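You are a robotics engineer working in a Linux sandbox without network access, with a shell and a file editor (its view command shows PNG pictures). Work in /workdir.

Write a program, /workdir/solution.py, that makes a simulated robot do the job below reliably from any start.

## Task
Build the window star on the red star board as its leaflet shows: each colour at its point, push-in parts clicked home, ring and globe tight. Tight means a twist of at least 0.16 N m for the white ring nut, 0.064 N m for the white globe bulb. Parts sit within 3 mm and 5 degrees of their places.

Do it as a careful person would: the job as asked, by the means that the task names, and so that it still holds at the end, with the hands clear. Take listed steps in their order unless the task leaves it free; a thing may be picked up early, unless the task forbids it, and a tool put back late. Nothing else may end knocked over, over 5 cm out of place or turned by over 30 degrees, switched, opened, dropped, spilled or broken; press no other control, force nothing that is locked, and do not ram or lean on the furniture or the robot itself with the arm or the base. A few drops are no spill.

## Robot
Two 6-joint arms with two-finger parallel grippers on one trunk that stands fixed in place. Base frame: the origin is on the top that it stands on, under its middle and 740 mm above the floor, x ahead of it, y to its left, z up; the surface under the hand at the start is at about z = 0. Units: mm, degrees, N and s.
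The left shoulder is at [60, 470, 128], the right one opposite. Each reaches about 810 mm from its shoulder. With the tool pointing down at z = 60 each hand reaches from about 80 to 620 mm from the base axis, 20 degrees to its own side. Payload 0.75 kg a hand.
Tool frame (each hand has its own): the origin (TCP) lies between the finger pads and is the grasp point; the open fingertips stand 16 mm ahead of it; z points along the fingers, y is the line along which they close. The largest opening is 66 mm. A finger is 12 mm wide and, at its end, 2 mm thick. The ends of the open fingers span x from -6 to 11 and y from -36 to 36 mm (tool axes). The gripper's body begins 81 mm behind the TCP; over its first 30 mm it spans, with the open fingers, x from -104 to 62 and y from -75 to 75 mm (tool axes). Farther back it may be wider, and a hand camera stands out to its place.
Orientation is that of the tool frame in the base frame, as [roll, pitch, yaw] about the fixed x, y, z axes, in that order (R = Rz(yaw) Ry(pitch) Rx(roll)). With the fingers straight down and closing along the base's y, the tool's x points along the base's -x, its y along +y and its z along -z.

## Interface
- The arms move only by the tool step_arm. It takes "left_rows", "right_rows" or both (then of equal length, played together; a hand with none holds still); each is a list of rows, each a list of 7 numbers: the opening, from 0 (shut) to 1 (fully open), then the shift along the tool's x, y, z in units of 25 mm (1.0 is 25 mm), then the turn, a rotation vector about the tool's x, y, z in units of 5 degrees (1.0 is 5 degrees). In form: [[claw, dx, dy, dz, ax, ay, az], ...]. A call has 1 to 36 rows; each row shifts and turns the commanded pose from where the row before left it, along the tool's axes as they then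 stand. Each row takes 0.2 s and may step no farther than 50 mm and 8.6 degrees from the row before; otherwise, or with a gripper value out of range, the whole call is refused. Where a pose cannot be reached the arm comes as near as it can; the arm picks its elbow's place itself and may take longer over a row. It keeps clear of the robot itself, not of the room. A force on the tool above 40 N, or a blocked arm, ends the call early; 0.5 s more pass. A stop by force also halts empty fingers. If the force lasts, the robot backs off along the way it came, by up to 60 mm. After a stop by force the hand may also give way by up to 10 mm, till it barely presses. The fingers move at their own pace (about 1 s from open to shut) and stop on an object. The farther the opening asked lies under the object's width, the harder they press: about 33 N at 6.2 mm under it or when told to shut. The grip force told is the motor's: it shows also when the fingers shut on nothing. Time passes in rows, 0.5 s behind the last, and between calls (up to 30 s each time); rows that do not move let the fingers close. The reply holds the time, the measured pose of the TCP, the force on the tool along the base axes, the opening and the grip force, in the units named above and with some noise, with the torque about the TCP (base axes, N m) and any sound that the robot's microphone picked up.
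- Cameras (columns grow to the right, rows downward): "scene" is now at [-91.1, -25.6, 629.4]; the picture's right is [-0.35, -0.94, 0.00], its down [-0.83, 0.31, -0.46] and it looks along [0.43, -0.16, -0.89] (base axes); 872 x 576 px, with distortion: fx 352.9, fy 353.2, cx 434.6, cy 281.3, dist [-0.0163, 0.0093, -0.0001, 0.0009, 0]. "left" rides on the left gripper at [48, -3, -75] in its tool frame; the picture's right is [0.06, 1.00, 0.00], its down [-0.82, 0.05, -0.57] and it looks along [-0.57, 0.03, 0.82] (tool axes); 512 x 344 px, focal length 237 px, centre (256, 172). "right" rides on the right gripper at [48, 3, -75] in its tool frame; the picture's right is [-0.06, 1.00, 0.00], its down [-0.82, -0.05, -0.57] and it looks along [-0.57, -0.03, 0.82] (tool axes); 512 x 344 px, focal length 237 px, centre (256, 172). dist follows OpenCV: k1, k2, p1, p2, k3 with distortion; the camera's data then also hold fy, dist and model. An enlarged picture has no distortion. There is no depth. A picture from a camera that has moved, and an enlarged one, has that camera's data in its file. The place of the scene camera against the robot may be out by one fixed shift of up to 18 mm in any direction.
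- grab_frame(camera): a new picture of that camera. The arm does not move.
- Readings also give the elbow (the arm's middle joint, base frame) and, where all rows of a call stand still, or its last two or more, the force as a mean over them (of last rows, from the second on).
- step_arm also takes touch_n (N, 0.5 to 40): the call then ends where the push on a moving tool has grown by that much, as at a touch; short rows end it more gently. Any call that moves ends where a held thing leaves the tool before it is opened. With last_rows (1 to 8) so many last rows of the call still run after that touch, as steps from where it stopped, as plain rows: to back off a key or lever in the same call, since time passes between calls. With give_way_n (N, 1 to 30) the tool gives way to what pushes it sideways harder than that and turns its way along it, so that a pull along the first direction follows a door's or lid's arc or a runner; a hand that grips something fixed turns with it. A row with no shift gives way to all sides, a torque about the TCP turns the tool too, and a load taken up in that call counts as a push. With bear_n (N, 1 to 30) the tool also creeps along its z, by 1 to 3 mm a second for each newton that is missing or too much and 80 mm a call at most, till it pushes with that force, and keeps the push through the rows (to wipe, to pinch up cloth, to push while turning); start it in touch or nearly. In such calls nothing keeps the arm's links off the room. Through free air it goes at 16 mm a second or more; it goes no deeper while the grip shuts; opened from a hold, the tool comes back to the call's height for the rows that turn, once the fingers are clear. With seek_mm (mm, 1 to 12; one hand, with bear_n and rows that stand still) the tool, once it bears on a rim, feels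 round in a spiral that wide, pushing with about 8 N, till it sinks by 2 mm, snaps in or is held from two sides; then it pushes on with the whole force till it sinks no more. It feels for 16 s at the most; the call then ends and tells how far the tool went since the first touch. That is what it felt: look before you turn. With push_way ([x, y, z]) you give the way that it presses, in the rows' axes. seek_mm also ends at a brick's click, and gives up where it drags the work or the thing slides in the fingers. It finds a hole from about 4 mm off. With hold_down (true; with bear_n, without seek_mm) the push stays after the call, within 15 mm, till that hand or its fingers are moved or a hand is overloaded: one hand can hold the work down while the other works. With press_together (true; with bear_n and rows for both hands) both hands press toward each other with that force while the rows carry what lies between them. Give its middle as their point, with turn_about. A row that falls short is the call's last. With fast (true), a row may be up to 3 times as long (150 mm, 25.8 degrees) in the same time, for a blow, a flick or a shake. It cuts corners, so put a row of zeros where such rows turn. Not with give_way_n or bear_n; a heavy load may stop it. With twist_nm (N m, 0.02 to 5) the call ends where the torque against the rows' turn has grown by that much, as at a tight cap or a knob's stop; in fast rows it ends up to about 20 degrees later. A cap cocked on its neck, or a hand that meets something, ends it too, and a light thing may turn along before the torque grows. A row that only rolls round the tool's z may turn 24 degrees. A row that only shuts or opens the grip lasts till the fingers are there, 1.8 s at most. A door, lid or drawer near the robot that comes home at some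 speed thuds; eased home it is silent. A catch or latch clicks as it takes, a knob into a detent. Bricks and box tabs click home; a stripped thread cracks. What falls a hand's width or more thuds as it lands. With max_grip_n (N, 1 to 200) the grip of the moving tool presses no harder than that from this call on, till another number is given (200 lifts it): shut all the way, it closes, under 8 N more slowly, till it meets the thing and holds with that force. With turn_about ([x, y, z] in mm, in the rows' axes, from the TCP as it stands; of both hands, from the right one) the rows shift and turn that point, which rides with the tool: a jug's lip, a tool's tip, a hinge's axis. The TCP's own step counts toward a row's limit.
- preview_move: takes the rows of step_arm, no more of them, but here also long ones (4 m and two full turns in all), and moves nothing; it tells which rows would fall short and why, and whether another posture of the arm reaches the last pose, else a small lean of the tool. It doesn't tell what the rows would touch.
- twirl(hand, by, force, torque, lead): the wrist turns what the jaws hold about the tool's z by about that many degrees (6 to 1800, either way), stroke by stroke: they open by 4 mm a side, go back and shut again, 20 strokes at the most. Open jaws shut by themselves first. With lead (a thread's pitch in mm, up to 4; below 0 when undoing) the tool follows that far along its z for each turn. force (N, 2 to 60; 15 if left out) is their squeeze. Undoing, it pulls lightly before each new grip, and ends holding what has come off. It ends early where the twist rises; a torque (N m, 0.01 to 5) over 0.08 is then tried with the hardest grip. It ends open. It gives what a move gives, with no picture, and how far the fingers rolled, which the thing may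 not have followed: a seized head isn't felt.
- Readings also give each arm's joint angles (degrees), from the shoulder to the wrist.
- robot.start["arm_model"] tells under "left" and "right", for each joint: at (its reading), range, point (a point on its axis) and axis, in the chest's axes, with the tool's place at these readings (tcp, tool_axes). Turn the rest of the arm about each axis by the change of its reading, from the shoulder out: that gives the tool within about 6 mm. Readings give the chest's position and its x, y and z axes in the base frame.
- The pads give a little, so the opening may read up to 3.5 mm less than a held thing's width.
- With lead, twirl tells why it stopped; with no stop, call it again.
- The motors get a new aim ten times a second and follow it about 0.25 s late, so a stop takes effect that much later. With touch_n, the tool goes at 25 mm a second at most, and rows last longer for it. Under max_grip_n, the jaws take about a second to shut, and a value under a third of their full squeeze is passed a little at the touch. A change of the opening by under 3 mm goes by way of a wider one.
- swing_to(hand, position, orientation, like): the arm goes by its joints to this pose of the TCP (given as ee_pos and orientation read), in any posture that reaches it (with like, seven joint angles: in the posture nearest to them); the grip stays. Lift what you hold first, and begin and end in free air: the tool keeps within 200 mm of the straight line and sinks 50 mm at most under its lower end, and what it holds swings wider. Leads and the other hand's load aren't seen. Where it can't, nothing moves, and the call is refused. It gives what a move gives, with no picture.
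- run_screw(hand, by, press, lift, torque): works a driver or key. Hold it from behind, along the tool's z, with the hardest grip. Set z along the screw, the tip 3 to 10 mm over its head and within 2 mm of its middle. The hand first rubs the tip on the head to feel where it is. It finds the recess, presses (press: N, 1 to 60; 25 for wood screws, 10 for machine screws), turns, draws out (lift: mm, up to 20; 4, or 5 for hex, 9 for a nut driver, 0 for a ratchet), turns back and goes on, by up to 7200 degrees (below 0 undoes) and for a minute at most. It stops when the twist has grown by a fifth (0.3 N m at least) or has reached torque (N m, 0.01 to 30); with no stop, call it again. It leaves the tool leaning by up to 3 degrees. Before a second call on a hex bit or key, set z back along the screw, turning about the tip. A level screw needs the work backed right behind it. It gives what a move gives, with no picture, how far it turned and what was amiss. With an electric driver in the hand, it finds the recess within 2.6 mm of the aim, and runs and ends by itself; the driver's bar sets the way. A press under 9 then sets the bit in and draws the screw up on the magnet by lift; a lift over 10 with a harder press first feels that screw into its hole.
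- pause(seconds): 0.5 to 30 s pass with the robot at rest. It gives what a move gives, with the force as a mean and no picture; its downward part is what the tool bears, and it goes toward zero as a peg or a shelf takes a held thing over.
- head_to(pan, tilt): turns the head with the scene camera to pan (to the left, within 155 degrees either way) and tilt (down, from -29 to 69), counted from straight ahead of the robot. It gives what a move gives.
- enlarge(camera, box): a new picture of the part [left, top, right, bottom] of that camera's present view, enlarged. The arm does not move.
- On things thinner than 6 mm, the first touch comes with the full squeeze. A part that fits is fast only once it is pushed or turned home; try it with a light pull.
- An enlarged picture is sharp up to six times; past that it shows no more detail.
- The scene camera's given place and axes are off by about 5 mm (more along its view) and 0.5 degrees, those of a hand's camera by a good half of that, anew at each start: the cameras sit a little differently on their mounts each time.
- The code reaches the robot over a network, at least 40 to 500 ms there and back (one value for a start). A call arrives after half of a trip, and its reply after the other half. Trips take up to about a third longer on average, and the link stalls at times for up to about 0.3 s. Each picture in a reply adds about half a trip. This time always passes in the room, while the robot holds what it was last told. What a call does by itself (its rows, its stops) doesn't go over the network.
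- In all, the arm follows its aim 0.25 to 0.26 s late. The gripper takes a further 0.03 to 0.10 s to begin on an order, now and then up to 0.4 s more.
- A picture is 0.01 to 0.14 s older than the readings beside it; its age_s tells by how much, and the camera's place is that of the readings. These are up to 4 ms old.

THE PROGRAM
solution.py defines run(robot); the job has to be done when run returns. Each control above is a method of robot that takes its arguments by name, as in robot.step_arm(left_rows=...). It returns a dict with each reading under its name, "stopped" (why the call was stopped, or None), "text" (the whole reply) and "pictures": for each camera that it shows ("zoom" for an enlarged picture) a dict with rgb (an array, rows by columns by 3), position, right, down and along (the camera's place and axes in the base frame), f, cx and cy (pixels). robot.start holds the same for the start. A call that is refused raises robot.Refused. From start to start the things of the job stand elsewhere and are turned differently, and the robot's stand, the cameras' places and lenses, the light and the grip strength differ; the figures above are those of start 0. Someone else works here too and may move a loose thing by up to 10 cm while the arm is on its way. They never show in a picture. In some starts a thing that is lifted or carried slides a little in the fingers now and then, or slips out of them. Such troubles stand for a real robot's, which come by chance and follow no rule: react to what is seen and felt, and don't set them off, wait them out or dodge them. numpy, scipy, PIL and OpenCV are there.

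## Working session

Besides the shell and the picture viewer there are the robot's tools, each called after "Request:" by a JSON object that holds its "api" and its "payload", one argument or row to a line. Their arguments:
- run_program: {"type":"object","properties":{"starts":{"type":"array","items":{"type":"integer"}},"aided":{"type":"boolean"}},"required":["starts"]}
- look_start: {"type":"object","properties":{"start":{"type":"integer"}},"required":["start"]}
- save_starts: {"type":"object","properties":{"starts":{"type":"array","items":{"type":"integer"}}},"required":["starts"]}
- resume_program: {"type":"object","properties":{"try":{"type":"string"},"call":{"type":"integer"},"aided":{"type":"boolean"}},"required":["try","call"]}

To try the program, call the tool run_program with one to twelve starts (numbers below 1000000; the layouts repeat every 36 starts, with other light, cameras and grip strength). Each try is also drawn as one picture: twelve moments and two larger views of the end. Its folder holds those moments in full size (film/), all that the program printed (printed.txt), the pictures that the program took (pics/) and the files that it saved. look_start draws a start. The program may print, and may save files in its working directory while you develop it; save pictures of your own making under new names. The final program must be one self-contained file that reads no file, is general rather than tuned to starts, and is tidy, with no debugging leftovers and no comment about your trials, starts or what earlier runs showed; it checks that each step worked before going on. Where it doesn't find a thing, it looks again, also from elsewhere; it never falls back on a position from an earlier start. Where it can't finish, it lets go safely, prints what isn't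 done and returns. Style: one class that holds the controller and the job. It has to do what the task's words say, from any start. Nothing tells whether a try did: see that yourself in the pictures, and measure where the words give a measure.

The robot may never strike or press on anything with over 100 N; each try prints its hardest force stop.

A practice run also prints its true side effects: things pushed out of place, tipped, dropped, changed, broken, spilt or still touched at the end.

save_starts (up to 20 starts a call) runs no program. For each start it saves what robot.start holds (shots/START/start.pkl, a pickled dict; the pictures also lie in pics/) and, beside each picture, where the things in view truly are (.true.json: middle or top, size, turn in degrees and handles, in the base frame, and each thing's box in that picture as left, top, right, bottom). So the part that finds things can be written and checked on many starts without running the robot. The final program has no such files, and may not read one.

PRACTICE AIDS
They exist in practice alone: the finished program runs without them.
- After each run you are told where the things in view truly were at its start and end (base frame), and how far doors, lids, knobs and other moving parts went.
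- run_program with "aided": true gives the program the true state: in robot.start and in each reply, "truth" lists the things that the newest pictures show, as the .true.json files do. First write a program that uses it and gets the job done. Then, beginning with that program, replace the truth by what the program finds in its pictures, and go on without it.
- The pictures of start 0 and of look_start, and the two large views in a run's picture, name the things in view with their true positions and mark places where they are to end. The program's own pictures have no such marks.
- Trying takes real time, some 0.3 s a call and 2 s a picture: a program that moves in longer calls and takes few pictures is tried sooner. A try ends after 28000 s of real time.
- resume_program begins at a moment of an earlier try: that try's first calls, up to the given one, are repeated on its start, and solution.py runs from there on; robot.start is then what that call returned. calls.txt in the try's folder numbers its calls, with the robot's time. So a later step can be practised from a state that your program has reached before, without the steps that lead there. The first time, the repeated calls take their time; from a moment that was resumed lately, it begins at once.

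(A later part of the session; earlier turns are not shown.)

```bash
cd /workdir && cat src/d_fit.py src/f_plan.py
```

```text
# ---------------------------------------------------------------- pictures


def picture_pose(picture):
    axes = np.array([picture["right"], picture["down"], picture["along"]], float).T
    left, _, right = np.linalg.svd(axes)
    return pose_of(picture["position"], left @ right)


def make_view(picture, pose, balance=np.ones(3)):
    """A picture with its camera's pose; `cover` marks the pixels that are left out of fits."""
    return {
        "rgb": picture["rgb"].astype(np.float32) * np.asarray(balance, np.float32),
        "pose": pose,
        "f": picture["f"],
        "centre": np.array([picture["cx"], picture["cy"]]) - 0.5,
        "maps": {},
        "cover": np.zeros(picture["rgb"].shape[:2], np.uint8),
    }


def project(view, points):
    seen = (np.asarray(points, float) - view["pose"][:3, 3]) @ view["pose"][:3, :3]
    return seen[..., :2] / np.maximum(seen[..., 2:], 1.0) * view["f"] + view["centre"]


def rays_of(view, pixels):
    flat = (np.asarray(pixels, float) - view["centre"]) / view["f"]
    return unit(np.concatenate([flat, np.ones_like(flat[..., :1])], axis=-1) @ view["pose"][:3, :3].T)


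def on_level(view, pixels, height):
    rays, eye = rays_of(view, pixels), view["pose"][:3, 3]
    return eye + rays * (height - eye[2]) / np.minimum(rays[..., 2:], -1e-3)


def middle_of(view):
    return on_level(view, np.array(view["cover"].shape[::-1]) / 2, 15)


def scale_at(view, points):
    """Pixels to the mm."""
    return view["f"] / np.maximum((points - view["pose"][:3, 3]) @ view["pose"][:3, 2], 30)


def shrunk(view, factor):
    """The view at a lower resolution."""
    rgb = cv2.resize(view["rgb"], None, fx=factor, fy=factor, interpolation=cv2.INTER_AREA)
    cover = cv2.resize(view["cover"], rgb.shape[1::-1], interpolation=cv2.INTER_NEAREST)
    return dict(view, rgb=rgb, cover=cover, maps={}, f=view["f"] * factor, centre=(view["centre"] + 0.5) * factor - 0.5)


def cut(view, centre, radius, scale):
    """A square of the view round a point, at so many pixels to the mm."""
    half = math.ceil(radius * scale_at(view, centre))
    corner = np.round(project(view, centre)) - half
    shift, size = np.c_[np.eye(2), -corner], (2 * half, 2 * half)
    square = dict(view, centre=view["centre"] - corner, cover=cv2.warpAffine(view["cover"], shift, size, borderValue=255),
                  rgb=cv2.warpAffine(view["rgb"], shift, size, flags=cv2.INTER_NEAREST, borderMode=cv2.BORDER_REPLICATE))
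    return shrunk(square, scale / scale_at(view, centre))


def in_picture(view, pixels, margin=3):
    rows, columns = view["rgb"].shape[:2]
    return (pixels >= margin).all(axis=-1) & (pixels <= [columns - 1 - margin, rows - 1 - margin]).all(axis=-1)


def sample(image, pixels):
    """The image's values at a row or a grid of pixels."""
    grid = np.asarray(pixels, np.float32)
    values = cv2.remap(image, grid if grid.ndim == 3 else grid[None], None, cv2.INTER_LINEAR,
                       borderMode=cv2.BORDER_REPLICATE)
    return values if grid.ndim == 3 else values[0]


def across_edges(view, points, tangents, normals):
    """The directions in the picture that cross these edges outwards."""
    pixels = project(view, points)
    across = unit(project(view, points + 0.1 * tangents) - pixels)[:, ::-1] * [-1, 1]
    across[((project(view, points + 0.1 * normals) - pixels) * across).sum(axis=1) < 0] *= -1
    return across


def find_edges(view, shape, pose, spread, by_colour):
    """Searches across the shape's outline for edges, about three spreads (mm) to either side."""
    eye = view["pose"][:3, 3]
    points, tangents, normals, colours = outline(shape, carry(inverse(pose), eye))
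    points, tangents, normals = carry(pose, points), tangents @ pose[:3, :3].T, normals @ pose[:3, :3].T
    keep = in_picture(view, project(view, points)) & ((points - eye) @ view["pose"][:3, 2] > 20)
    if keep.any():
        keep &= sample(view["cover"], project(view, points)) == 0
    if keep.sum() < 3:
        return None
    points, tangents, normals, colours = points[keep], tangents[keep], normals[keep], colours[keep]
    pixels = project(view, points)
    across = across_edges(view, points, tangents, normals)
    along = across[:, ::-1] * [1, -1]

    seen = (points - eye) @ view["pose"][:3, :3]
    scale = view["f"] / seen[:, 2]
    gain = np.c_[across, -(across * seen[:, :2]).sum(axis=1) / seen[:, 2]] @ view["pose"][:3, :3].T * scale[:, None]
    jacobian = np.c_[gain, np.radians(np.cross(points - pose[:3, 3], gain))]

    width = max(spread * np.median(scale), 1.0)
    offsets = np.linspace(-1, 1, 41) * (3 * width + 4)
    pitch = offsets[1] - offsets[0]
    grid = pixels[:, None] + across[:, None] * offsets[None, :, None]
    blur = max(0.8 / pitch, 0.8)
    strip = sum(sample(view["rgb"], grid + along[:, None] * shift) for shift in (-1.2, 0, 1.2)) / 3
    slope = gaussian_filter1d(strip, blur, axis=1, order=1) * blur
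    strength = np.linalg.norm(slope, axis=2) / (12 + 0.15 * strip.mean(axis=(1, 2)))[:, None]
    for colour in set(colours) - {"inner", "any"}:
        chosen = colours == colour
        shade = sample(colour_map(view, colour), grid[chosen])
        if by_colour or colour == "glass":
            strength[chosen] = -5 * blur * gaussian_filter1d(shade, blur, axis=1, order=1)
        else:
            drop = -2.5 * 3 * blur * gaussian_filter1d(shade, 3 * blur, axis=1, order=1)
            strength[chosen] *= np.clip(0.3 + 2 * drop, 0.3, 1)
    strength = np.maximum(strength - 0.06, 0) * in_picture(view, grid, 1)
    strength *= cv2.dilate(sample(view["cover"], grid), np.ones((1, 5))) == 0

    before, peak, after = strength[:, :-2], strength[:, 1:-1], strength[:, 2:]
    is_peak = (peak > before) & (peak >= after)
    places = offsets[1:-1] + pitch * 0.5 * (before - after) / np.minimum(before - 2 * peak + after, -1e-6) * is_peak
    power = peak ** 2 * is_peak
    quality = power / (power + 0.02 + 0.25 * power.max(axis=1, keepdims=True))
    return {"jacobian": jacobian, "places": places, "quality": quality, "width": width, "colours": colours,
            "pixels": pixels, "across": across, "scale": scale, "total": len(keep)}


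def fit(views, shape, pose, doubt, spreads, prior=None):
    """Moves a shape until its outline lies on the edges in the views.

    doubt holds the standard deviations of the prior pose (shift, turn), spreads the falling
    search widths in mm. The result holds the pose, its information matrix, and the share and
    number of outline points that found an edge.
    """
    prior = pose if prior is None else prior
    stiffness = np.diag(np.asarray(doubt, float) ** -2) if np.ndim(doubt) == 1 else doubt
    for stage, spread in enumerate(spreads):
        found = [find_edges(view, shape, pose, spread, stage < len(spreads) - 2) for view in views]
        found = [edges for edges in found if edges is not None]
        if not found:
            return {"pose": pose, "information": np.zeros((6, 6)), "share": 0.0, "count": 0.0}
        step = np.zeros(6)
        for narrowing in (1.0, 0.8, 0.6, 0.5):
            information, pull, matched = np.zeros((6, 6)), -stiffness @ step_between(prior, pose), []
            for edges in found:
                jacobian, width = edges["jacobian"], max(edges["width"] * narrowing, 0.7)
                misses = edges["places"] - (jacobian @ step)[:, None]
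                weights = edges["quality"] / (1 + 0.5 * (misses / width) ** 2) ** 2
                best = np.arange(len(weights)), weights.argmax(axis=1)
                weight = weights[best] / width ** 2
                information += jacobian.T @ (jacobian * weight[:, None])
                pull += jacobian.T @ (weight * edges["places"][best])
                matched.append(np.minimum(weights[best] / 0.6, 1))
            step = np.linalg.solve(information + stiffness, pull)
        pose = moved(pose, step)
    matched = np.concatenate(matched)
    return {"pose": pose, "information": information, "share": matched.mean(), "count": matched.sum(),
            "matched": matched, "edges": found[0]}


def fit_widely(view, shape, pose, doubt, reach):
    """The best fit of a large flat shape that may lie up to `reach` beside a pose."""
    best = {"count": -1}
    for distance in range(0, reach + 1, 15):
        for angle in np.linspace(0, 360, max(distance * 2 // 5, 1), False):
            found = fit([view], shape, shifted(pose, distance * heading(angle)), doubt, [8, 5, 3, 2, 1, 0.6, 0.6])
            best = max(best, found, key=lambda found: found["count"])
            if best["share"] > 0.85:
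                return best
    return best


def weight_of(found, floor):
    """How much a fit counts: its information, but no surer than the standard deviations in floor."""
    covariance = 4 * np.linalg.inv(found["information"] + 1e-6 * np.eye(6)) + np.diag(np.square(floor))
    return np.linalg.inv(covariance)


def blobs(mask, smallest):
    """The pixels of each patch of a mask, the largest first."""
    count, labels, stats, _ = cv2.connectedComponentsWithStats(mask.astype(np.uint8))
    patches = []
    for label in sorted(range(1, count), key=lambda label: -stats[label, cv2.CC_STAT_AREA]):
        left, top, width, height, area = stats[label]
        if area >= smallest:
            patches.append(np.argwhere(labels[top:top + height, left:left + width] == label)[:, ::-1] + [left, top])
    return patches


def finger_corners(opening):
    """The outline of each finger as the hand's camera sees it, in the tool's frame."""
    corners = np.array([(-32.5, 8.7, -70), (-1.2, 0, 15.8), (8.6, 0, 15.8), (8.6, 2, 15.8), (15.9, 18.2, -21),
                        (15.9, 120, -21), (-32.5, 120, -70)])
    return [(corners + Y * opening / 2) * [1, side, 1] for side in (1, -1)]


def finger_drawing(opening):
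    return drawing([(start + (end - start) * share, unit(end - start), X + Y, "any")
                    for corners in finger_corners(opening)
                    for start, end in (corners[[1, 0]], corners[[1, 2]], corners[[3, 4]])
                    for share in np.linspace(0.15, 0.7, 10)])


def finger_cover(view, tool, opening):
    cover = np.zeros(view["rgb"].shape[:2], np.uint8)
    for corners in finger_corners(opening):
        pixels = np.round(project(view, carry(tool, corners))).astype(np.int32)
        cv2.fillPoly(cover, [pixels], 255)
        cv2.polylines(cover, [pixels], True, 255, round(view["f"] / 35))
    return cover


def cover_up(view, shape, pose, margin=0.0):
    """Leaves out of later fits all that a thing hides."""
    points = outline(shape, carry(inverse(pose), view["pose"][:3, 3]))[0]
    hull = cv2.convexHull(np.round(project(view, carry(pose, points))).astype(np.int32))
    if (pose[:3, 3] - view["pose"][:3, 3]) @ view["pose"][:3, 2] > 30:
        cv2.fillPoly(view["cover"], [hull], 255)
        cv2.polylines(view["cover"], [hull], True, 255, 1 + round(2 * margin * scale_at(view, pose[:3, 3])))


def spreads_for(kind):
    """The search widths for fitting a part from close by; fluted rims are matched loosely."""
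    return [3, 2, 1.2, 0.8, 0.8] if kind in ("nut", "cup") else [3, 2, 1, 0.5, 0.35]


# ---------------------------------------------------------------- keeping clear

# Boxes (x, y, z ranges) round the gripper's half with y > 0: rail, camera stalk, motor, housing, wrist.
BODY = np.array([((-28, 21), (0, 75), (-97, -68)), ((20, 63), (0, 13), (-98, -73)), ((-47, 12), (0, 22), (-135, -85)),
                 ((-127, -45), (0, 25), (-140, -96)), ((-42, 42), (0, 42), (-225, -130))], float)
# The bench in the board's frame: bulb rack, globe stand, fuse rest, basket; where the leaflets and the wall begin.
BLOCKS = np.array([((109, 131), (-411, -155), (0, 23.5)), ((22, 52), (-411, -375), (0, 23.5)),
                   ((-104, -90), (164, 171), (0, 21)), ((-104, -90), (191, 198), (0, 21)), ((-150, 200), (445, 800), (0, 150))])
LEAFLET_FOOT, LEAFLET_END, LEAFLET_LEAN, WALL = 172.0, -480.0, 30.0, -562.0
NO_PLAN = {"cost": math.inf}


def balls_of(kind, pose):
    balls = SHAPES[kind]["balls"]
    return np.c_[carry(pose, balls[:, :3]), balls[:, 3]]


def finger_boxes(opening):
    depths = (0, 3, 7, 12, 18, 26, 38, 86)
    return np.array([((max(-1.2 - 0.37 * far, -31), 8.6 + 0.24 * far),
                      (opening / 2 + 0.1 * near, opening / 2 + min(2 + 0.44 * far, 28)), (16 - far, 16 - near))
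                     for near, far in zip(depths, depths[1:])])


def box_gaps(boxes, points):
    """The distance from each point to the nearest box; below zero inside one."""
    beyond = np.maximum(boxes[:, None, :, 0] - points, points - boxes[:, None, :, 1])
    return (np.linalg.norm(np.maximum(beyond, 0), axis=2) + np.minimum(beyond.max(axis=2), 0)).min(axis=0)


def box_points(boxes):
    """The corners of these boxes and of their mirror images."""
    corners = np.concatenate([boxes[:, (0, 1, 2), ends] for ends in itertools.product((0, 1), repeat=3)])
    return np.r_[corners, corners * [1, -1, 1]]


def beyond_star(points):
    """How far points in the board's frame lie outside its outline."""
    angle = np.radians(np.abs(wrapped(np.degrees(np.arctan2(points[..., 1], points[..., 0])), 72)))
    radius = np.hypot(points[..., 0], points[..., 1])
    return np.maximum(0.438 * (radius * np.cos(angle) - 125) + 0.899 * radius * np.sin(angle), radius - 125)


def beyond_mat(points):
    low, high = np.min(MAT, axis=0), np.max(MAT, axis=0)
    return np.maximum(low - points[..., :2], points[..., :2] - high).max(axis=-1)


def floor_gaps(room, points, margin=0.0):
    """The distance of points from the table, and from the mat and the deck (the board, later the gold star) with a margin round them."""
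    points = carry(inverse(room["bench"]), points)
    height = points[:, 2]
    return np.min([height, np.maximum(beyond_mat(points) - margin, height - MAT_TOP),
                   np.maximum(beyond_star(points) - margin, height - room["deck"])], axis=0)


def furniture_gaps(room, points):
    """The distance of points from the blocks, the leaflets, the wall and the robot's posts."""
    local = carry(inverse(room["bench"]), points)
    facing = turn(Y * LEAFLET_LEAN) @ -X
    gaps = [box_gaps(BLOCKS, local), local[:, 1] - WALL,
            np.maximum((local - X * LEAFLET_FOOT) @ facing, LEAFLET_END - local[:, 1])]
    for x, y, radius, height in room["posts"]:
        gaps.append(np.maximum(np.hypot(points[:, 0] - x, points[:, 1] - y) - radius, points[:, 2] - height))
    return np.min(gaps, axis=0)


def clearance(room, tool, boxes):
    """The room that these boxes of the gripper have: to the floor, and to everything else.

    The fingertips have to pass a step in the floor, while their flanks may brush it.
    """
    corners = box_points(boxes)
    points, margin = carry(tool, corners), np.interp(corners[:, 2], (9, 16), (-1, 2.5))
    balls = carry(inverse(tool), room["balls"][:, :3])
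    balls[:, 1] = np.abs(balls[:, 1])
    near = ((balls > boxes[:, :, 0].min(axis=0) - 30) & (balls < boxes[:, :, 1].max(axis=0) + 30)).all(axis=1)
    to_balls = (box_gaps(boxes, balls[near]) - room["balls"][near, 3]).min(initial=25)
    return floor_gaps(room, points, margin).min(), min(furniture_gaps(room, points).min(), to_balls)


def load_clearance(room, balls):
    """The room that a carried thing has."""
    points, others = balls[:, :3], room["balls"]
    others = others[((others[:, :3] > points.min(axis=0) - 35) & (others[:, :3] < points.max(axis=0) + 35)).all(axis=1)]
    gaps = (np.linalg.norm(points[:, None] - others[:, :3], axis=2) - others[:, 3]).min(axis=1, initial=30)
    return (np.min([gaps, floor_gaps(room, points), furniture_gaps(room, points)], axis=0) - balls[:, 3]).min()


def arm_gap(arm, joints):
    """The room that the upper arm has to the wall, and the hand to the zone that the robot keeps round the arm's foot.

    A hand that leans straight away from the foot may come nearer than others.
    """
    tool = shifted(forward(arm, joints), -arm["shoulder"] * [1, 1, 0])
    _, askew, outward = unit(tool[:3, 3] * [1, 1, 0]) @ tool[:3, :3]
    leaning = math.hypot(*tool[:2, 3]) - 113 - 0.55 * tool[2, 3] - 48 * abs(askew) - 100 * max(0.4 + outward, 0)
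    anyhow = np.linalg.norm(carry(tool, (-8, 0, -50)) + (15, 7 * arm["side"], 0)) - 202
    corner = arm["shoulder"][1] + arm["errors"][10] + 300 * arm["side"] * np.sin(np.radians(joints[:2])).prod()
    return min(corner - arm["wall"] - 65, max(leaning, anyhow))


def strain(arm, tool):
    """How awkward a pose of the tool is; infinite where the arm cannot hold it."""
    joints = joints_for(arm, tool)
    if joints is None:
        return math.inf
    spare = np.minimum(joints - arm["range"][:, 0], arm["range"][:, 1] - joints).min()
    bend, gap = joints[2] - arm["crook"], arm_gap(arm, joints)
    if spare < 5 or bend < 20 or joints[4] < 14 or gap < 0:
        return math.inf
    return (2 * ramp(spare, 15, 5) + 6 * ramp(bend, 60, 20) ** 2 + 3 * ramp(joints[4], 40, 14) ** 2
            + 10 * ramp(gap, 22, 0) ** 2 + abs(joints[3]) / 60 + abs(joints[5]) / 200)


def hover_over(tool):
    return shifted(tool, 25 * Z - 20 * tool[:3, 2])


def pose_cost(room, arm, tools, opening):
    """How awkward and how tight a row of tool poses is; infinite if one of them will not do."""
    cost = max(strain(arm, tool) for tool in (*tools[:2], tools[-1]))
    gaps = np.full(3, math.inf)
    for tool in tools if cost < math.inf else ():
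        gaps = np.minimum(gaps, [min(clearance(room, tool, BODY)), *clearance(room, tool, finger_boxes(opening))])
        if (gaps < [5, -2.5, 0]).any():
            return math.inf
    body, floor, aside = gaps
    return cost + 10 * ramp(body, 22, 5) ** 2 + 10 * ramp(floor, -0.3, -2.5) + 13 * ramp(aside, 9, 0) ** 2


def raised(arm, joints, height):
    """A posture with the tool lifted to a height, and drawn in or out as far as that takes."""
    tool = tool_at(arm, joints)
    inward = unit((arm["shoulder"] - tool[:3, 3]) * [1, 1, 0])
    for distance in sorted(range(-120, 200, 15), key=abs):
        lifted = shifted(tool, Z * max(height - tool[2, 3], 0) + inward * distance)
        if strain(arm, lifted) < max(strain(arm, tool), 8) and joints_for(arm, lifted)[2] > min(joints[2], 50) - 1:
            return joints_for(arm, lifted)
    return joints


def route(room, arm, start, goal, opening, load):
    """The postures by which the arm gets clear from one to another; load holds balls in the tool's frame."""
    def gap(joints):
        tool = tool_at(arm, joints)
        gaps = [arm_gap(arm, joints), *clearance(room, tool, BODY), *clearance(room, tool, finger_boxes(opening))]
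        if load is not None:
            gaps.append(load_clearance(room, np.c_[carry(tool, load[:, :3]), load[:, 3]]))
        return min(gaps)

    def shortfall(stops):
        worst = 0.0
        for first, second in zip(stops, stops[1:]):
            count = math.ceil((np.abs(second - first) * [1, 1, 1, 0.5, 0.5, 0.3]).max() / 2.5) + 1
            for joints in np.linspace(first, second, count + 1)[1:]:
                wanted = min(22, *(own - 1 + 1.5 * np.abs(joints - end).max() for end, own in ends))
                worst = max(worst, wanted - gap(joints))
        return worst

    ends, best = [(start, gap(start)), (goal, gap(goal))], None
    for height, tucked in ((0, False), (115, False), (170, False), (230, False), (170, True), (0, True)):
        stops = [start, raised(arm, start, height), raised(arm, goal, height), goal]
        if tucked:
            stops[2:2] = [np.array([max(end[0], 12), -15, 100, 0, 95, end[5]]) for end in (start, goal)]
        lacking = shortfall(stops)
        if best is None or lacking < best[0] - 1:
            best = lacking, stops[1:]
        if lacking <= 0:
            break
    return best[1]


def grip_choices(grips, poses):
    """The tool poses, none too slanted, that hold a part in these poses, as (cost, spin, tool, pose)."""
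    choices = []
    for spin, grip in grips:
        for pose in poses:
            tool = pose @ grip
            if tool[2, 2] < -0.45 and abs(tool[2, 1]) < 0.3:
                choices.append(((angle_between(tool[:3, 2], -Z) / 25) ** 2 + 10 * abs(tool[2, 1]), spin, tool, pose))
    return choices


def best_choice(room, arm, choices, opening, lift):
    """The cheapest of these grips that the arm can take, hover over and lift by `lift`."""
    best = (math.inf, None, None)
    strained = [(cost + strain(arm, tool), cost, tool, pose) for cost, _, tool, pose in choices]
    for bound, cost, tool, pose in sorted(strained, key=lambda choice: choice[0]):
        if bound >= best[0] - 0.1:
            break
        cost += pose_cost(room, arm, [tool, hover_over(tool), *(shifted(tool, Z * up) for up in (7, 16, lift))], opening)
        cost += 3 * sum(np.abs(step_between(tool, failed)).max() < 14 for failed in room["failed"])
        if cost < best[0]:
            best = cost, tool, pose
    return best


def plan_transfer(room, arm, kind, hold, pose, goals, lift):
    """The best way to take a part to one of its goal poses without a change of grip."""
    options, best = [], NO_PLAN
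    for tilt, grips in hold["grips"].items():
        takes = grip_choices(grips, [pose])
        sets = grip_choices(grips, goals) if takes else []
        blind = hold["blind"][1] * (abs(tilt - CAMERA_TILT) < hold["blind"][0])
        for spin in range(0, 72, 12) if kind == "star" else [None]:
            pair = [[choice for choice in choices if spin in (None, choice[1] % 72)] for choices in (takes, sets)]
            if all(pair):
                options.append((blind + sum(min(choice[0] for choice in choices) for choices in pair), blind, *pair))
    for opening, narrow in ((hold["opening"], 0), (hold["opening"] - 7, 4)):
        for bound, blind, takes, sets in sorted(options, key=lambda option: option[0]):
            if bound + narrow >= best["cost"]:
                break
            take_cost, take, _ = best_choice(room, arm, takes, opening, 40)
            if narrow + blind + take_cost < best["cost"]:
                set_cost, put, goal = best_choice(room, arm, sets, opening, lift)
                best = min(best, {"cost": narrow + blind + take_cost + set_cost, "grip": inverse(pose) @ take,
                                  "put": put, "goal": goal, "hold": dict(hold, opening=opening)}, key=cost_of)
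    return best


def cost_of(plan):
    return plan["cost"]


def plan_put(room, arm, goals, lift):
    """The best way to set the held part on one of its goal poses, as (cost, tool, pose)."""
    kind = arm["part"]["kind"]
    grips = [(spin, pose_of(0 * X, turn(Z * spin)) @ inverse(arm["held"])) for spin in range(0, 360, 72 if kind == "star" else 12)]
    return best_choice(room, arm, grip_choices(grips, goals), arm["hold"]["opening"], lift)


def plan_look(room, arm, point, distance):
    """A pose of the tool whose camera looks steeply down on a point; None if there is none."""
    choices = []
    for yaw, tilt in itertools.product(range(0, 360, 30), (-30, -15, 0, 20)):
        rotation = turn(Z * yaw) @ turn(Y * -tilt) @ DOWN
        camera = pose_of(0 * X, rotation) @ arm["mount"]
        tool = pose_of(point - distance * camera[:3, 2] - camera[:3, 3], rotation)
        line = point - np.arange(35, distance, 10)[:, None] * camera[:3, 2]
        hidden = load_clearance(room, np.c_[line, np.full(len(line), 10)]) < 0
        choices.append(((angle_between(camera[:3, 2], -Z) / 35) ** 2 + 4 * hidden, yaw, tool, None))
    return best_choice(room, arm, choices, FULL_OPENING, 0)[1]


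def plan_peek(room, arm, hover, points):
    """A pose near hover from which the camera sees these points past the fingers and the held part."""
    view = make_view(arm["picture"], true_mount(arm))
    view["cover"] = finger_cover(view, np.eye(4), arm["hold"]["width"])
    cover_up(view, SHAPES[arm["part"]["kind"]], arm["held"], 1.5)
    choices = []
    for distance, angle in itertools.product(range(0, 36, 5), range(0, 360, 30)):
        tool = shifted(hover, distance * heading(angle))
        hidden = sample(view["cover"], project(view, carry(inverse(tool), points))) > 0
        choices.append((30 * hidden.mean() + distance / 2.5, angle, tool, None))
    tool = best_choice(room, arm, choices, arm["hold"]["width"], 0)[1]
    return hover if tool is None else tool


def stopovers(room, kind):
    """Where and how a part can be put down for a new grip, as (pose when let go, pose at rest)."""
    def crowding(spot):
        gap = np.linalg.norm(room["balls"][:, :2] - spot[:2], axis=1).min() - SHAPES[kind]["radius"]
        return -min(gap, 55)

    def lying(spot, yaw, tilt):
        rotation = turn(Z * yaw) @ turn(Y * tilt)
        return pose_of(spot - Z * (SHAPES[kind]["hull"] @ rotation[2]).min(), rotation)

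    return [(lying(spot, yaw, let_go), lying(spot, yaw, at_rest))
            for spot in sorted(carry(room["bench"], SPOTS), key=crowding)[:1 if kind == "star" else 2]
            for let_go, at_rest in SETTLES[kind].items() for yaw in (range(0, 360, 45) if let_go else [0])]


def seated(kind, pose, seats):
    """The pose in a seat that takes the least turning from this one."""
    seat = max(seats, key=lambda seat: seat[:3, 2] @ pose[:3, 2])
    rotation = lean(pose[:3, 2], seat[:3, 2]) @ pose[:3, :3]
    if kind == "star":
        rotation = turn(Z * wrapped(bearing(seat[:3, 0]) - bearing(rotation[:, 0]), 72)) @ rotation
    return pose_of(seat[:3, 3], rotation)
```

```bash
cd /workdir && cat src/fb_find.py
```

```text
# ---------------------------------------------------------------- finding parts

# The colour that gives a part away, the share of its outline that usually shows, and the angles
# from the upright at which it rests by itself and at which it may lean on something.
LOOKS = {
    "star": ("gold", 0.9, (0,), ()),
    "globe": ("white", 1.1, (0, 70, 180), (125,)),
    "holder": ("white", 0.65, (0, 98, 180), (75,)),
    "nut": ("white", 0.68, (0,), (30, 55, 90)),
    **{colour: (colour, 0.66, (0, 86), (45, 72, 100)) for colour in BULB_COLOURS},
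    "sleeve": ("green", 0.78, (0, 96, 180), (70, 120)),
    "cup": ("silver", 0.58, (0, 180), (22, 45, 90, 150)),
    "fuse": ("glass", 1.0, (90,), (55, 125)),
}


def off_bench(room, points):
    """How far points lie beyond the table's free top: behind the leaflets, the walls or the basket."""
    local = carry(inverse(room["bench"]), points)
    x, y = local[..., 0], local[..., 1]
    behind = np.minimum((local - X * LEAFLET_FOOT) @ turn(Y * LEAFLET_LEAN) @ X, y - LEAFLET_END + 10)
    return np.max([behind, WALL - y, y - 435, -440 - x, x - 365], axis=0)


def rests(room, kind, pose, eye):
    """The pose slid along the line of sight onto each level, as (how far it floats or cuts in, pose); the best first."""
    hull, ray, found = carry(pose, SHAPES[kind]["hull"]), pose[:3, 3] - eye, []
    foot = hull[hull[:, 2] < hull[:, 2].min() + 2].mean(axis=0)
    for level in (room["deck"], MAT_TOP, 0.0):
        shift = ray * (level - hull[:, 2].min()) / min(ray[2], -1)
        gaps = floor_gaps(room, np.r_[[foot], hull] + shift)
        found.append((max(gaps[0], -gaps.min()), shifted(pose, shift)))
    return sorted(found, key=lambda rest: rest[0])


def edge_maps(view):
    """For each of eight directions, how near each pixel is to an edge that faces that way."""
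    if "edges" not in view["maps"]:
        smooth = cv2.GaussianBlur(view["rgb"], (0, 0), 0.6)
        right, down = cv2.Sobel(smooth, -1, 1, 0, scale=1 / 8), cv2.Sobel(smooth, -1, 0, 1, scale=1 / 8)
        doubled = ((right + 1j * down) ** 2).sum(axis=2)
        strength = ramp(np.sqrt(np.abs(doubled)) / (12 + 0.15 * smooth.mean(axis=2)), 0.08, 0.35) * (view["cover"] == 0)
        maps = [(strength * np.maximum(np.cos(np.angle(doubled) - math.tau * k / 8), 0) ** 2).astype(np.float32)
                for k in range(8)]
        view["maps"]["edges"] = np.array([cv2.GaussianBlur(edges, (0, 0), 0.8) for edges in maps])
    return view["maps"]["edges"]


def seeds_of(view, colour, open_ground):
    """The pixels round which a colour gathers, the strongest first."""
    blur, least = {"gold": (25, 0.4), "silver": (3, 0.08), "glass": (3, 0.3)}.get(colour, (4, 0.3))
    shade = cv2.GaussianBlur(colour_map(view, colour) * (open_ground & (view["cover"] == 0)), (0, 0), blur)
    pixels = np.argwhere((shade > least) & (shade == cv2.dilate(shade, np.ones((21, 21)))))
    return [pixel[::-1] for pixel in sorted(pixels, key=lambda pixel: -shade[tuple(pixel)])[:14]]


def ways_to_rest(kind, tilts):
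    if kind == "star":
        return [turn(Z * yaw) for yaw in range(0, 72, 4)]
    span = 180 if kind == "fuse" else 360
    return [turn(Z * yaw) @ turn(Y * tilt) for tilt in tilts
            for yaw in np.linspace(0, span, round(17 * math.sin(math.radians(tilt))) + 1, False)]


def guesses_at(view, kind, seed, rotations):
    """For each rotation, the pose near a seed that suits a coarse view best, with its score; the best first."""
    edges, width = edge_maps(view), view["rgb"].shape[1]
    shifts, guesses = np.array(list(itertools.product(range(-22, 23, 2), repeat=2))), []

    def pick(maps, pixels, layers=0):
        places = np.round(pixels).astype(int) @ [1, width] + layers * edges[0].size
        return maps.take(places + (shifts @ [1, width])[:, None], mode="clip")

    for rotation in rotations:
        pose = pose_of(seed, rotation)
        points, tangents, normals, colours = outline(SHAPES[kind], carry(inverse(pose), view["pose"][:3, 3]))
        pixels = project(view, carry(pose, points))
        across = across_edges(view, carry(pose, points), tangents @ rotation.T, normals @ rotation.T)
        hits = pick(edges, pixels, np.round(np.arctan2(across[:, 1], across[:, 0]) * 16 / math.tau).astype(int) % 8)
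        scores, painted = hits.mean(axis=1), (colours != "inner") & (colours != "any")
        for colour in set(colours[painted]):
            inside, outside = (pick(colour_map(view, colour), (pixels + way * across)[colours == colour]) for way in (-2.5, 2.5))
            scores += 0.6 * (inside - 0.5 * outside).sum(axis=1) / painted.sum()
        if kind == "globe":
            scores += (hits[:, ~painted] - 0.15).sum(axis=1) / 80
        centre = on_level(view, project(view, seed) + shifts[scores.argmax()], seed[2])
        guesses.append((scores.max(), pose_of(centre, rotation)))
    return sorted(guesses, key=lambda guess: -guess[0])


def merit(view, kind, found):
    """How well a fit shows that the part is there: about 1 for a part in plain sight."""
    if found["count"] < 15:
        return 0.0
    edges, matched, pose = found["edges"], found["matched"], found["pose"]
    painted = (edges["colours"] != "inner") & (edges["colours"] != "any")
    sides = np.round(np.arctan2(*edges["across"].T) * 6 / math.tau).astype(int) % 6
    score = np.average(matched, weights=1 / (np.bincount(sides)[sides] + 8))
    if kind == "fuse":
        aside = unit(np.cross(pose[:3, 2], pose[:3, 3] - view["pose"][:3, 3]))
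        spots = [[carry(pose, Z * z) + aside * y for y in (-6, -1.8, 0, 1.8, 6)] for z in (-20, *range(-14, 15, 2), 20)]
        glass = sample(colour_map(view, "glass"), project(view, spots))
        bar = glass[1:-1, 1:4].max(axis=1).mean() - glass[:, [0, 4]].mean() - 0.7 * glass[[0, -1], 1:4].mean()
        score = ramp(bar, 0.2, 1) * ramp(glass[4:-4, 1:4].mean(), 0.2, 0.6) * (0.8 + 0.4 * score)
    elif kind == "cup":
        disc = [heading(angle) * radius for angle in range(0, 360, 15) for radius in (10, 13, 16)]
        score *= ramp(sample(colour_map(view, "silver"), project(view, carry(pose, disc))).mean(), 0.01, 0.08)
    elif painted.any():
        if kind == "globe":
            score = matched[painted].mean() + max((matched[~painted] - 0.3).sum() / 120, -0.03)
        inside = edges["pixels"] - 2 * edges["scale"][:, None] * edges["across"]
        fill = [sample(colour_map(view, colour), inside[edges["colours"] == colour]) for colour in set(edges["colours"][painted])]
        score *= ramp(np.concatenate(fill).mean(), 0.1, 0.5)
    return score * ramp(len(painted) / edges["total"], 0.3, 0.7) / LOOKS[kind][1]


def settle(room, view, kind, pose):
    """Fits a guess to the view."""
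    eye, tilt = view["pose"][:3, 3], angle_between(Z, pose[:3, 2])
    lean_doubt = 12 if round(tilt) in LOOKS[kind][3] else 0.3 if abs(pose[2, 2]) > 0.995 or kind == "fuse" else 5
    finest = max(spreads_for(kind)[-1], 1.3 / scale_at(view, pose[:3, 3]))
    for spreads in ([3, 2, 1.5, 1.2], [1.2, finest]):
        found = fit([view], SHAPES[kind], rests(room, kind, pose, eye)[0][1], [5, 5, 1.5, lean_doubt, lean_doubt, 12], spreads)
        pose = found["pose"]
    tilt = angle_between(Z, pose[:3, 2])
    if kind != "star":
        pose = axis_pose(pose[:3, 3], Z if tilt < 8 else -Z if tilt > 172 else pose[:3, 2])
    score = merit(view, kind, found) + 0.08 * any(abs(tilt - rest) < 8 for rest in LOOKS[kind][2])
    hull = carry(pose, SHAPES[kind]["hull"])
    score *= ramp(off_bench(room, hull).max(), 16, 8) * ramp(np.linalg.norm(pose[:2, 3]), 70, 85)
    levels = rests(room, kind, pose, eye)
    score *= 1 - 0.2 * ramp(levels[0][0], 2.5, 6)
    if kind == "fuse" and abs(tilt - 90) > 8 and (abs(tilt - 90) > 48 or floor_gaps(room, pose[None, :3, 3])[0] > 8):
        score *= 0.5
    return {"kind": kind, "pose": levels[0][1], "merit": score, "placed": False,
            "others": [other for misfit, other in levels[1:] if misfit < 3.5]}


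def recognise(room, view, kind, ray, tilts):
    """The best fit of a part near a line of sight."""
    eye, reach = view["pose"][:3, 3], {"star": 190, "fuse": 44}.get(kind, 62)
    seed = eye + ray * (8 + 0.8 * SHAPES[kind]["high"] * (kind != "fuse") - eye[2]) / min(ray[2], -0.1)
    guesses = guesses_at(cut(view, seed, reach, 62 / reach), kind, seed, ways_to_rest(kind, tilts))
    fine, fits, best = cut(view, seed, reach, min(scale_at(view, seed), 2.5)), [], {"merit": 0.0}
    for rank, (score, pose) in enumerate(guesses):
        if score < 0.25 or best["merit"] > 1.05:
            break
        promising = rank < (2 if best["merit"] < 0.45 else 8 if best["merit"] < 0.9 else 4) and score > guesses[0][0] - 0.15
        if promising or pose[2, 2] > 0.99 and kind != "star":
            fits.append(settle(room, fine, kind, pose))
            best = max(fits, key=lambda part: part["merit"])
    for part in fits:
        if part["merit"] > max(best["merit"] - 0.25, 0.5) and all(differ(kind, part["pose"], pose) for pose in (best["pose"], *best["others"])):
            best["others"].append(part["pose"])
    return best


def likeliest(fits, prior):
    """The fit with the most edges to show for it, counting a change from the prior pose against it."""
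    def evidence(found):
        change = np.linalg.norm(step_between(prior, found["pose"]) / [4, 4, 4, 2, 2, 2])
        return found["count"] * (1 - 0.33 / max(found["share"], 0.01)) - 2.5 * math.log1p(change ** 2) ** 0.5 - change / 5

    return max(fits, key=evidence)


def swivelled(view, found, prior):
    """A fit of the globe with its screw tried in all nearby directions about its ball."""
    ball = pose_of(Z * HOLDS["globe"]["height"])
    starts = [found["pose"] @ ball @ pose_of(0 * X, turn([*angles, 0])) @ inverse(ball)
              for angles in itertools.product(range(-35, 36, 7), repeat=2) if math.hypot(*angles) < 38]
    return likeliest([found] + [fit([view], SHAPES["globe"], start, [2, 2, 2, 3, 3, 3], [0.7, 0.35]) for start in starts], prior)


def refit(view, kind, pose):
    """Fits a part to a close view, near the pose that it is thought to have; returns (merit, pose)."""
    def rating(found):
        score = max(merit(view, kind, found), 0.8 * found["share"] * (kind != "fuse" and found["count"] > 30))
        return score - 0.02 * max(np.linalg.norm(found["pose"][:3, 3] - centre) - 3, 0)

    centre, reach, upright = pose[:3, 3], 190 if kind == "star" else 44, abs(pose[2, 2]) > 0.995
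    rotations = [turn(Z * yaw) @ pose[:3, :3] for yaw in ([0] if upright else range(-40, 41, 10))]
    guesses = guesses_at(cut(view, centre, reach, 70 / reach), kind, centre, rotations)
    level = upright or kind == "fuse" and abs(pose[2, 2]) < 0.1
    doubt = [4, 4, 1, 0.3, 0.3, 8] if level else [4, 4, 1, 5, 5, 8]
    found = max((fit([view], SHAPES[kind], guess, doubt, spreads_for(kind)) for _, guess in guesses[:3]), key=rating)
    if kind == "globe" and not upright:
        found = swivelled(view, found, found["pose"])
    return rating(found), seated(kind, pose, [found["pose"]])


def fit_held(view, kind, held):
    """Fits a part to a view in the tool's frame; it may have slid or turned between the fingers."""
    shape, pinch, spreads, play = SHAPES[kind], pose_of(HOLDS[kind]["pinch"]), spreads_for(kind), 1.0
    if kind == "fuse":
        # So thin a thing can only sit at the very tips.
        shape, held, play = dict(shape, paint=[(0, "any")]), shifted(held, Z * min(15 - held[2, 3], 0)), 0.05
    starts = [pinch @ pose_of(Z * slide * play, turn(Y * angle)) @ inverse(pinch) @ held
              for slide, angle in ((0, 0), (6, 0), (-5, 0), (0, 12), (0, -12), (0, 25), (0, -25), (0, 40), (0, -40))]
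    fits = [fit([view], shape, start, [3, 2, 2 * play, 3, 3, 3], spreads) for start in starts]
    found = likeliest([fit([view], shape, held, [3, 2, 2 * play, 1, 0.03, 1], spreads), *fits], held)
    return swivelled(view, found, held) if kind == "globe" else found


def differ(kind, first, second):
    """Whether two poses of a part call for different grips."""
    angle = angle_between(first[:3, 2], second[:3, 2])
    return np.linalg.norm(first[:3, 3] - second[:3, 3]) > 8 or (min(angle, 180 - angle) if kind == "fuse" else angle) > 10


def in_full_view(view, part):
    return in_picture(view, project(view, carry(part["pose"], SHAPES[part["kind"]]["hull"])), 0).all()


def find_parts(room, view, kinds, known):
    """The parts of these kinds that a view shows in full, apart from the known ones; upright ones are tried first."""
    view = dict(view, cover=view["cover"].copy())
    for part in known:
        if part["kind"] != "star":
            cover_up(view, SHAPES[part["kind"]], part["pose"], 2)
    small, parts = shrunk(view, min(0.8 / scale_at(view, middle_of(view)), 1)), []
    pixels = np.indices(small["cover"].shape)[::-1].transpose(1, 2, 0)
    low, high = ((off_bench(room, points) < -3) & (scale_at(view, points) > 0.5)
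                 for points in (on_level(small, pixels, 6), on_level(small, pixels, 50)))
    for upright in (True, False):
        for colour in dict.fromkeys(LOOKS[kind][0] for kind in LOOKS if kind in kinds):
            for pixel in seeds_of(small, colour, low if colour in ("white", "silver", "glass") else high):
                if small["cover"][pixel[1], pixel[0]]:
                    continue
                best = max((recognise(room, view, kind, rays_of(small, pixel), (LOOKS[kind][2] + LOOKS[kind][3])[:1 if upright else None])
                            for kind in kinds if LOOKS[kind][0] == colour), key=lambda part: part["merit"])
                D.seen.append((colour, upright, on_level(small, pixel, 15), best))  #dev
                if best["merit"] > (0.98 if upright else 0.55) and not any(overlap(best, other) for other in known):
                    parts += [best] * bool(in_full_view(view, best))
                    for picture in (view, small) * bool(best["merit"] > 0.75):
                        cover_up(picture, SHAPES[best["kind"]], best["pose"], 2)
    return distinct(parts)


def distinct(parts):
    """The best of each group of finds that claim one place, the best first."""
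    parts = sorted(parts, key=lambda part: -part["merit"])
    return [part for rank, part in enumerate(parts) if not any(overlap(part, other) for other in parts[:rank])]


def overlap(part, other, distance=12):
    return np.linalg.norm(part["pose"][:3, 3] - other["pose"][:3, 3]) < distance
```

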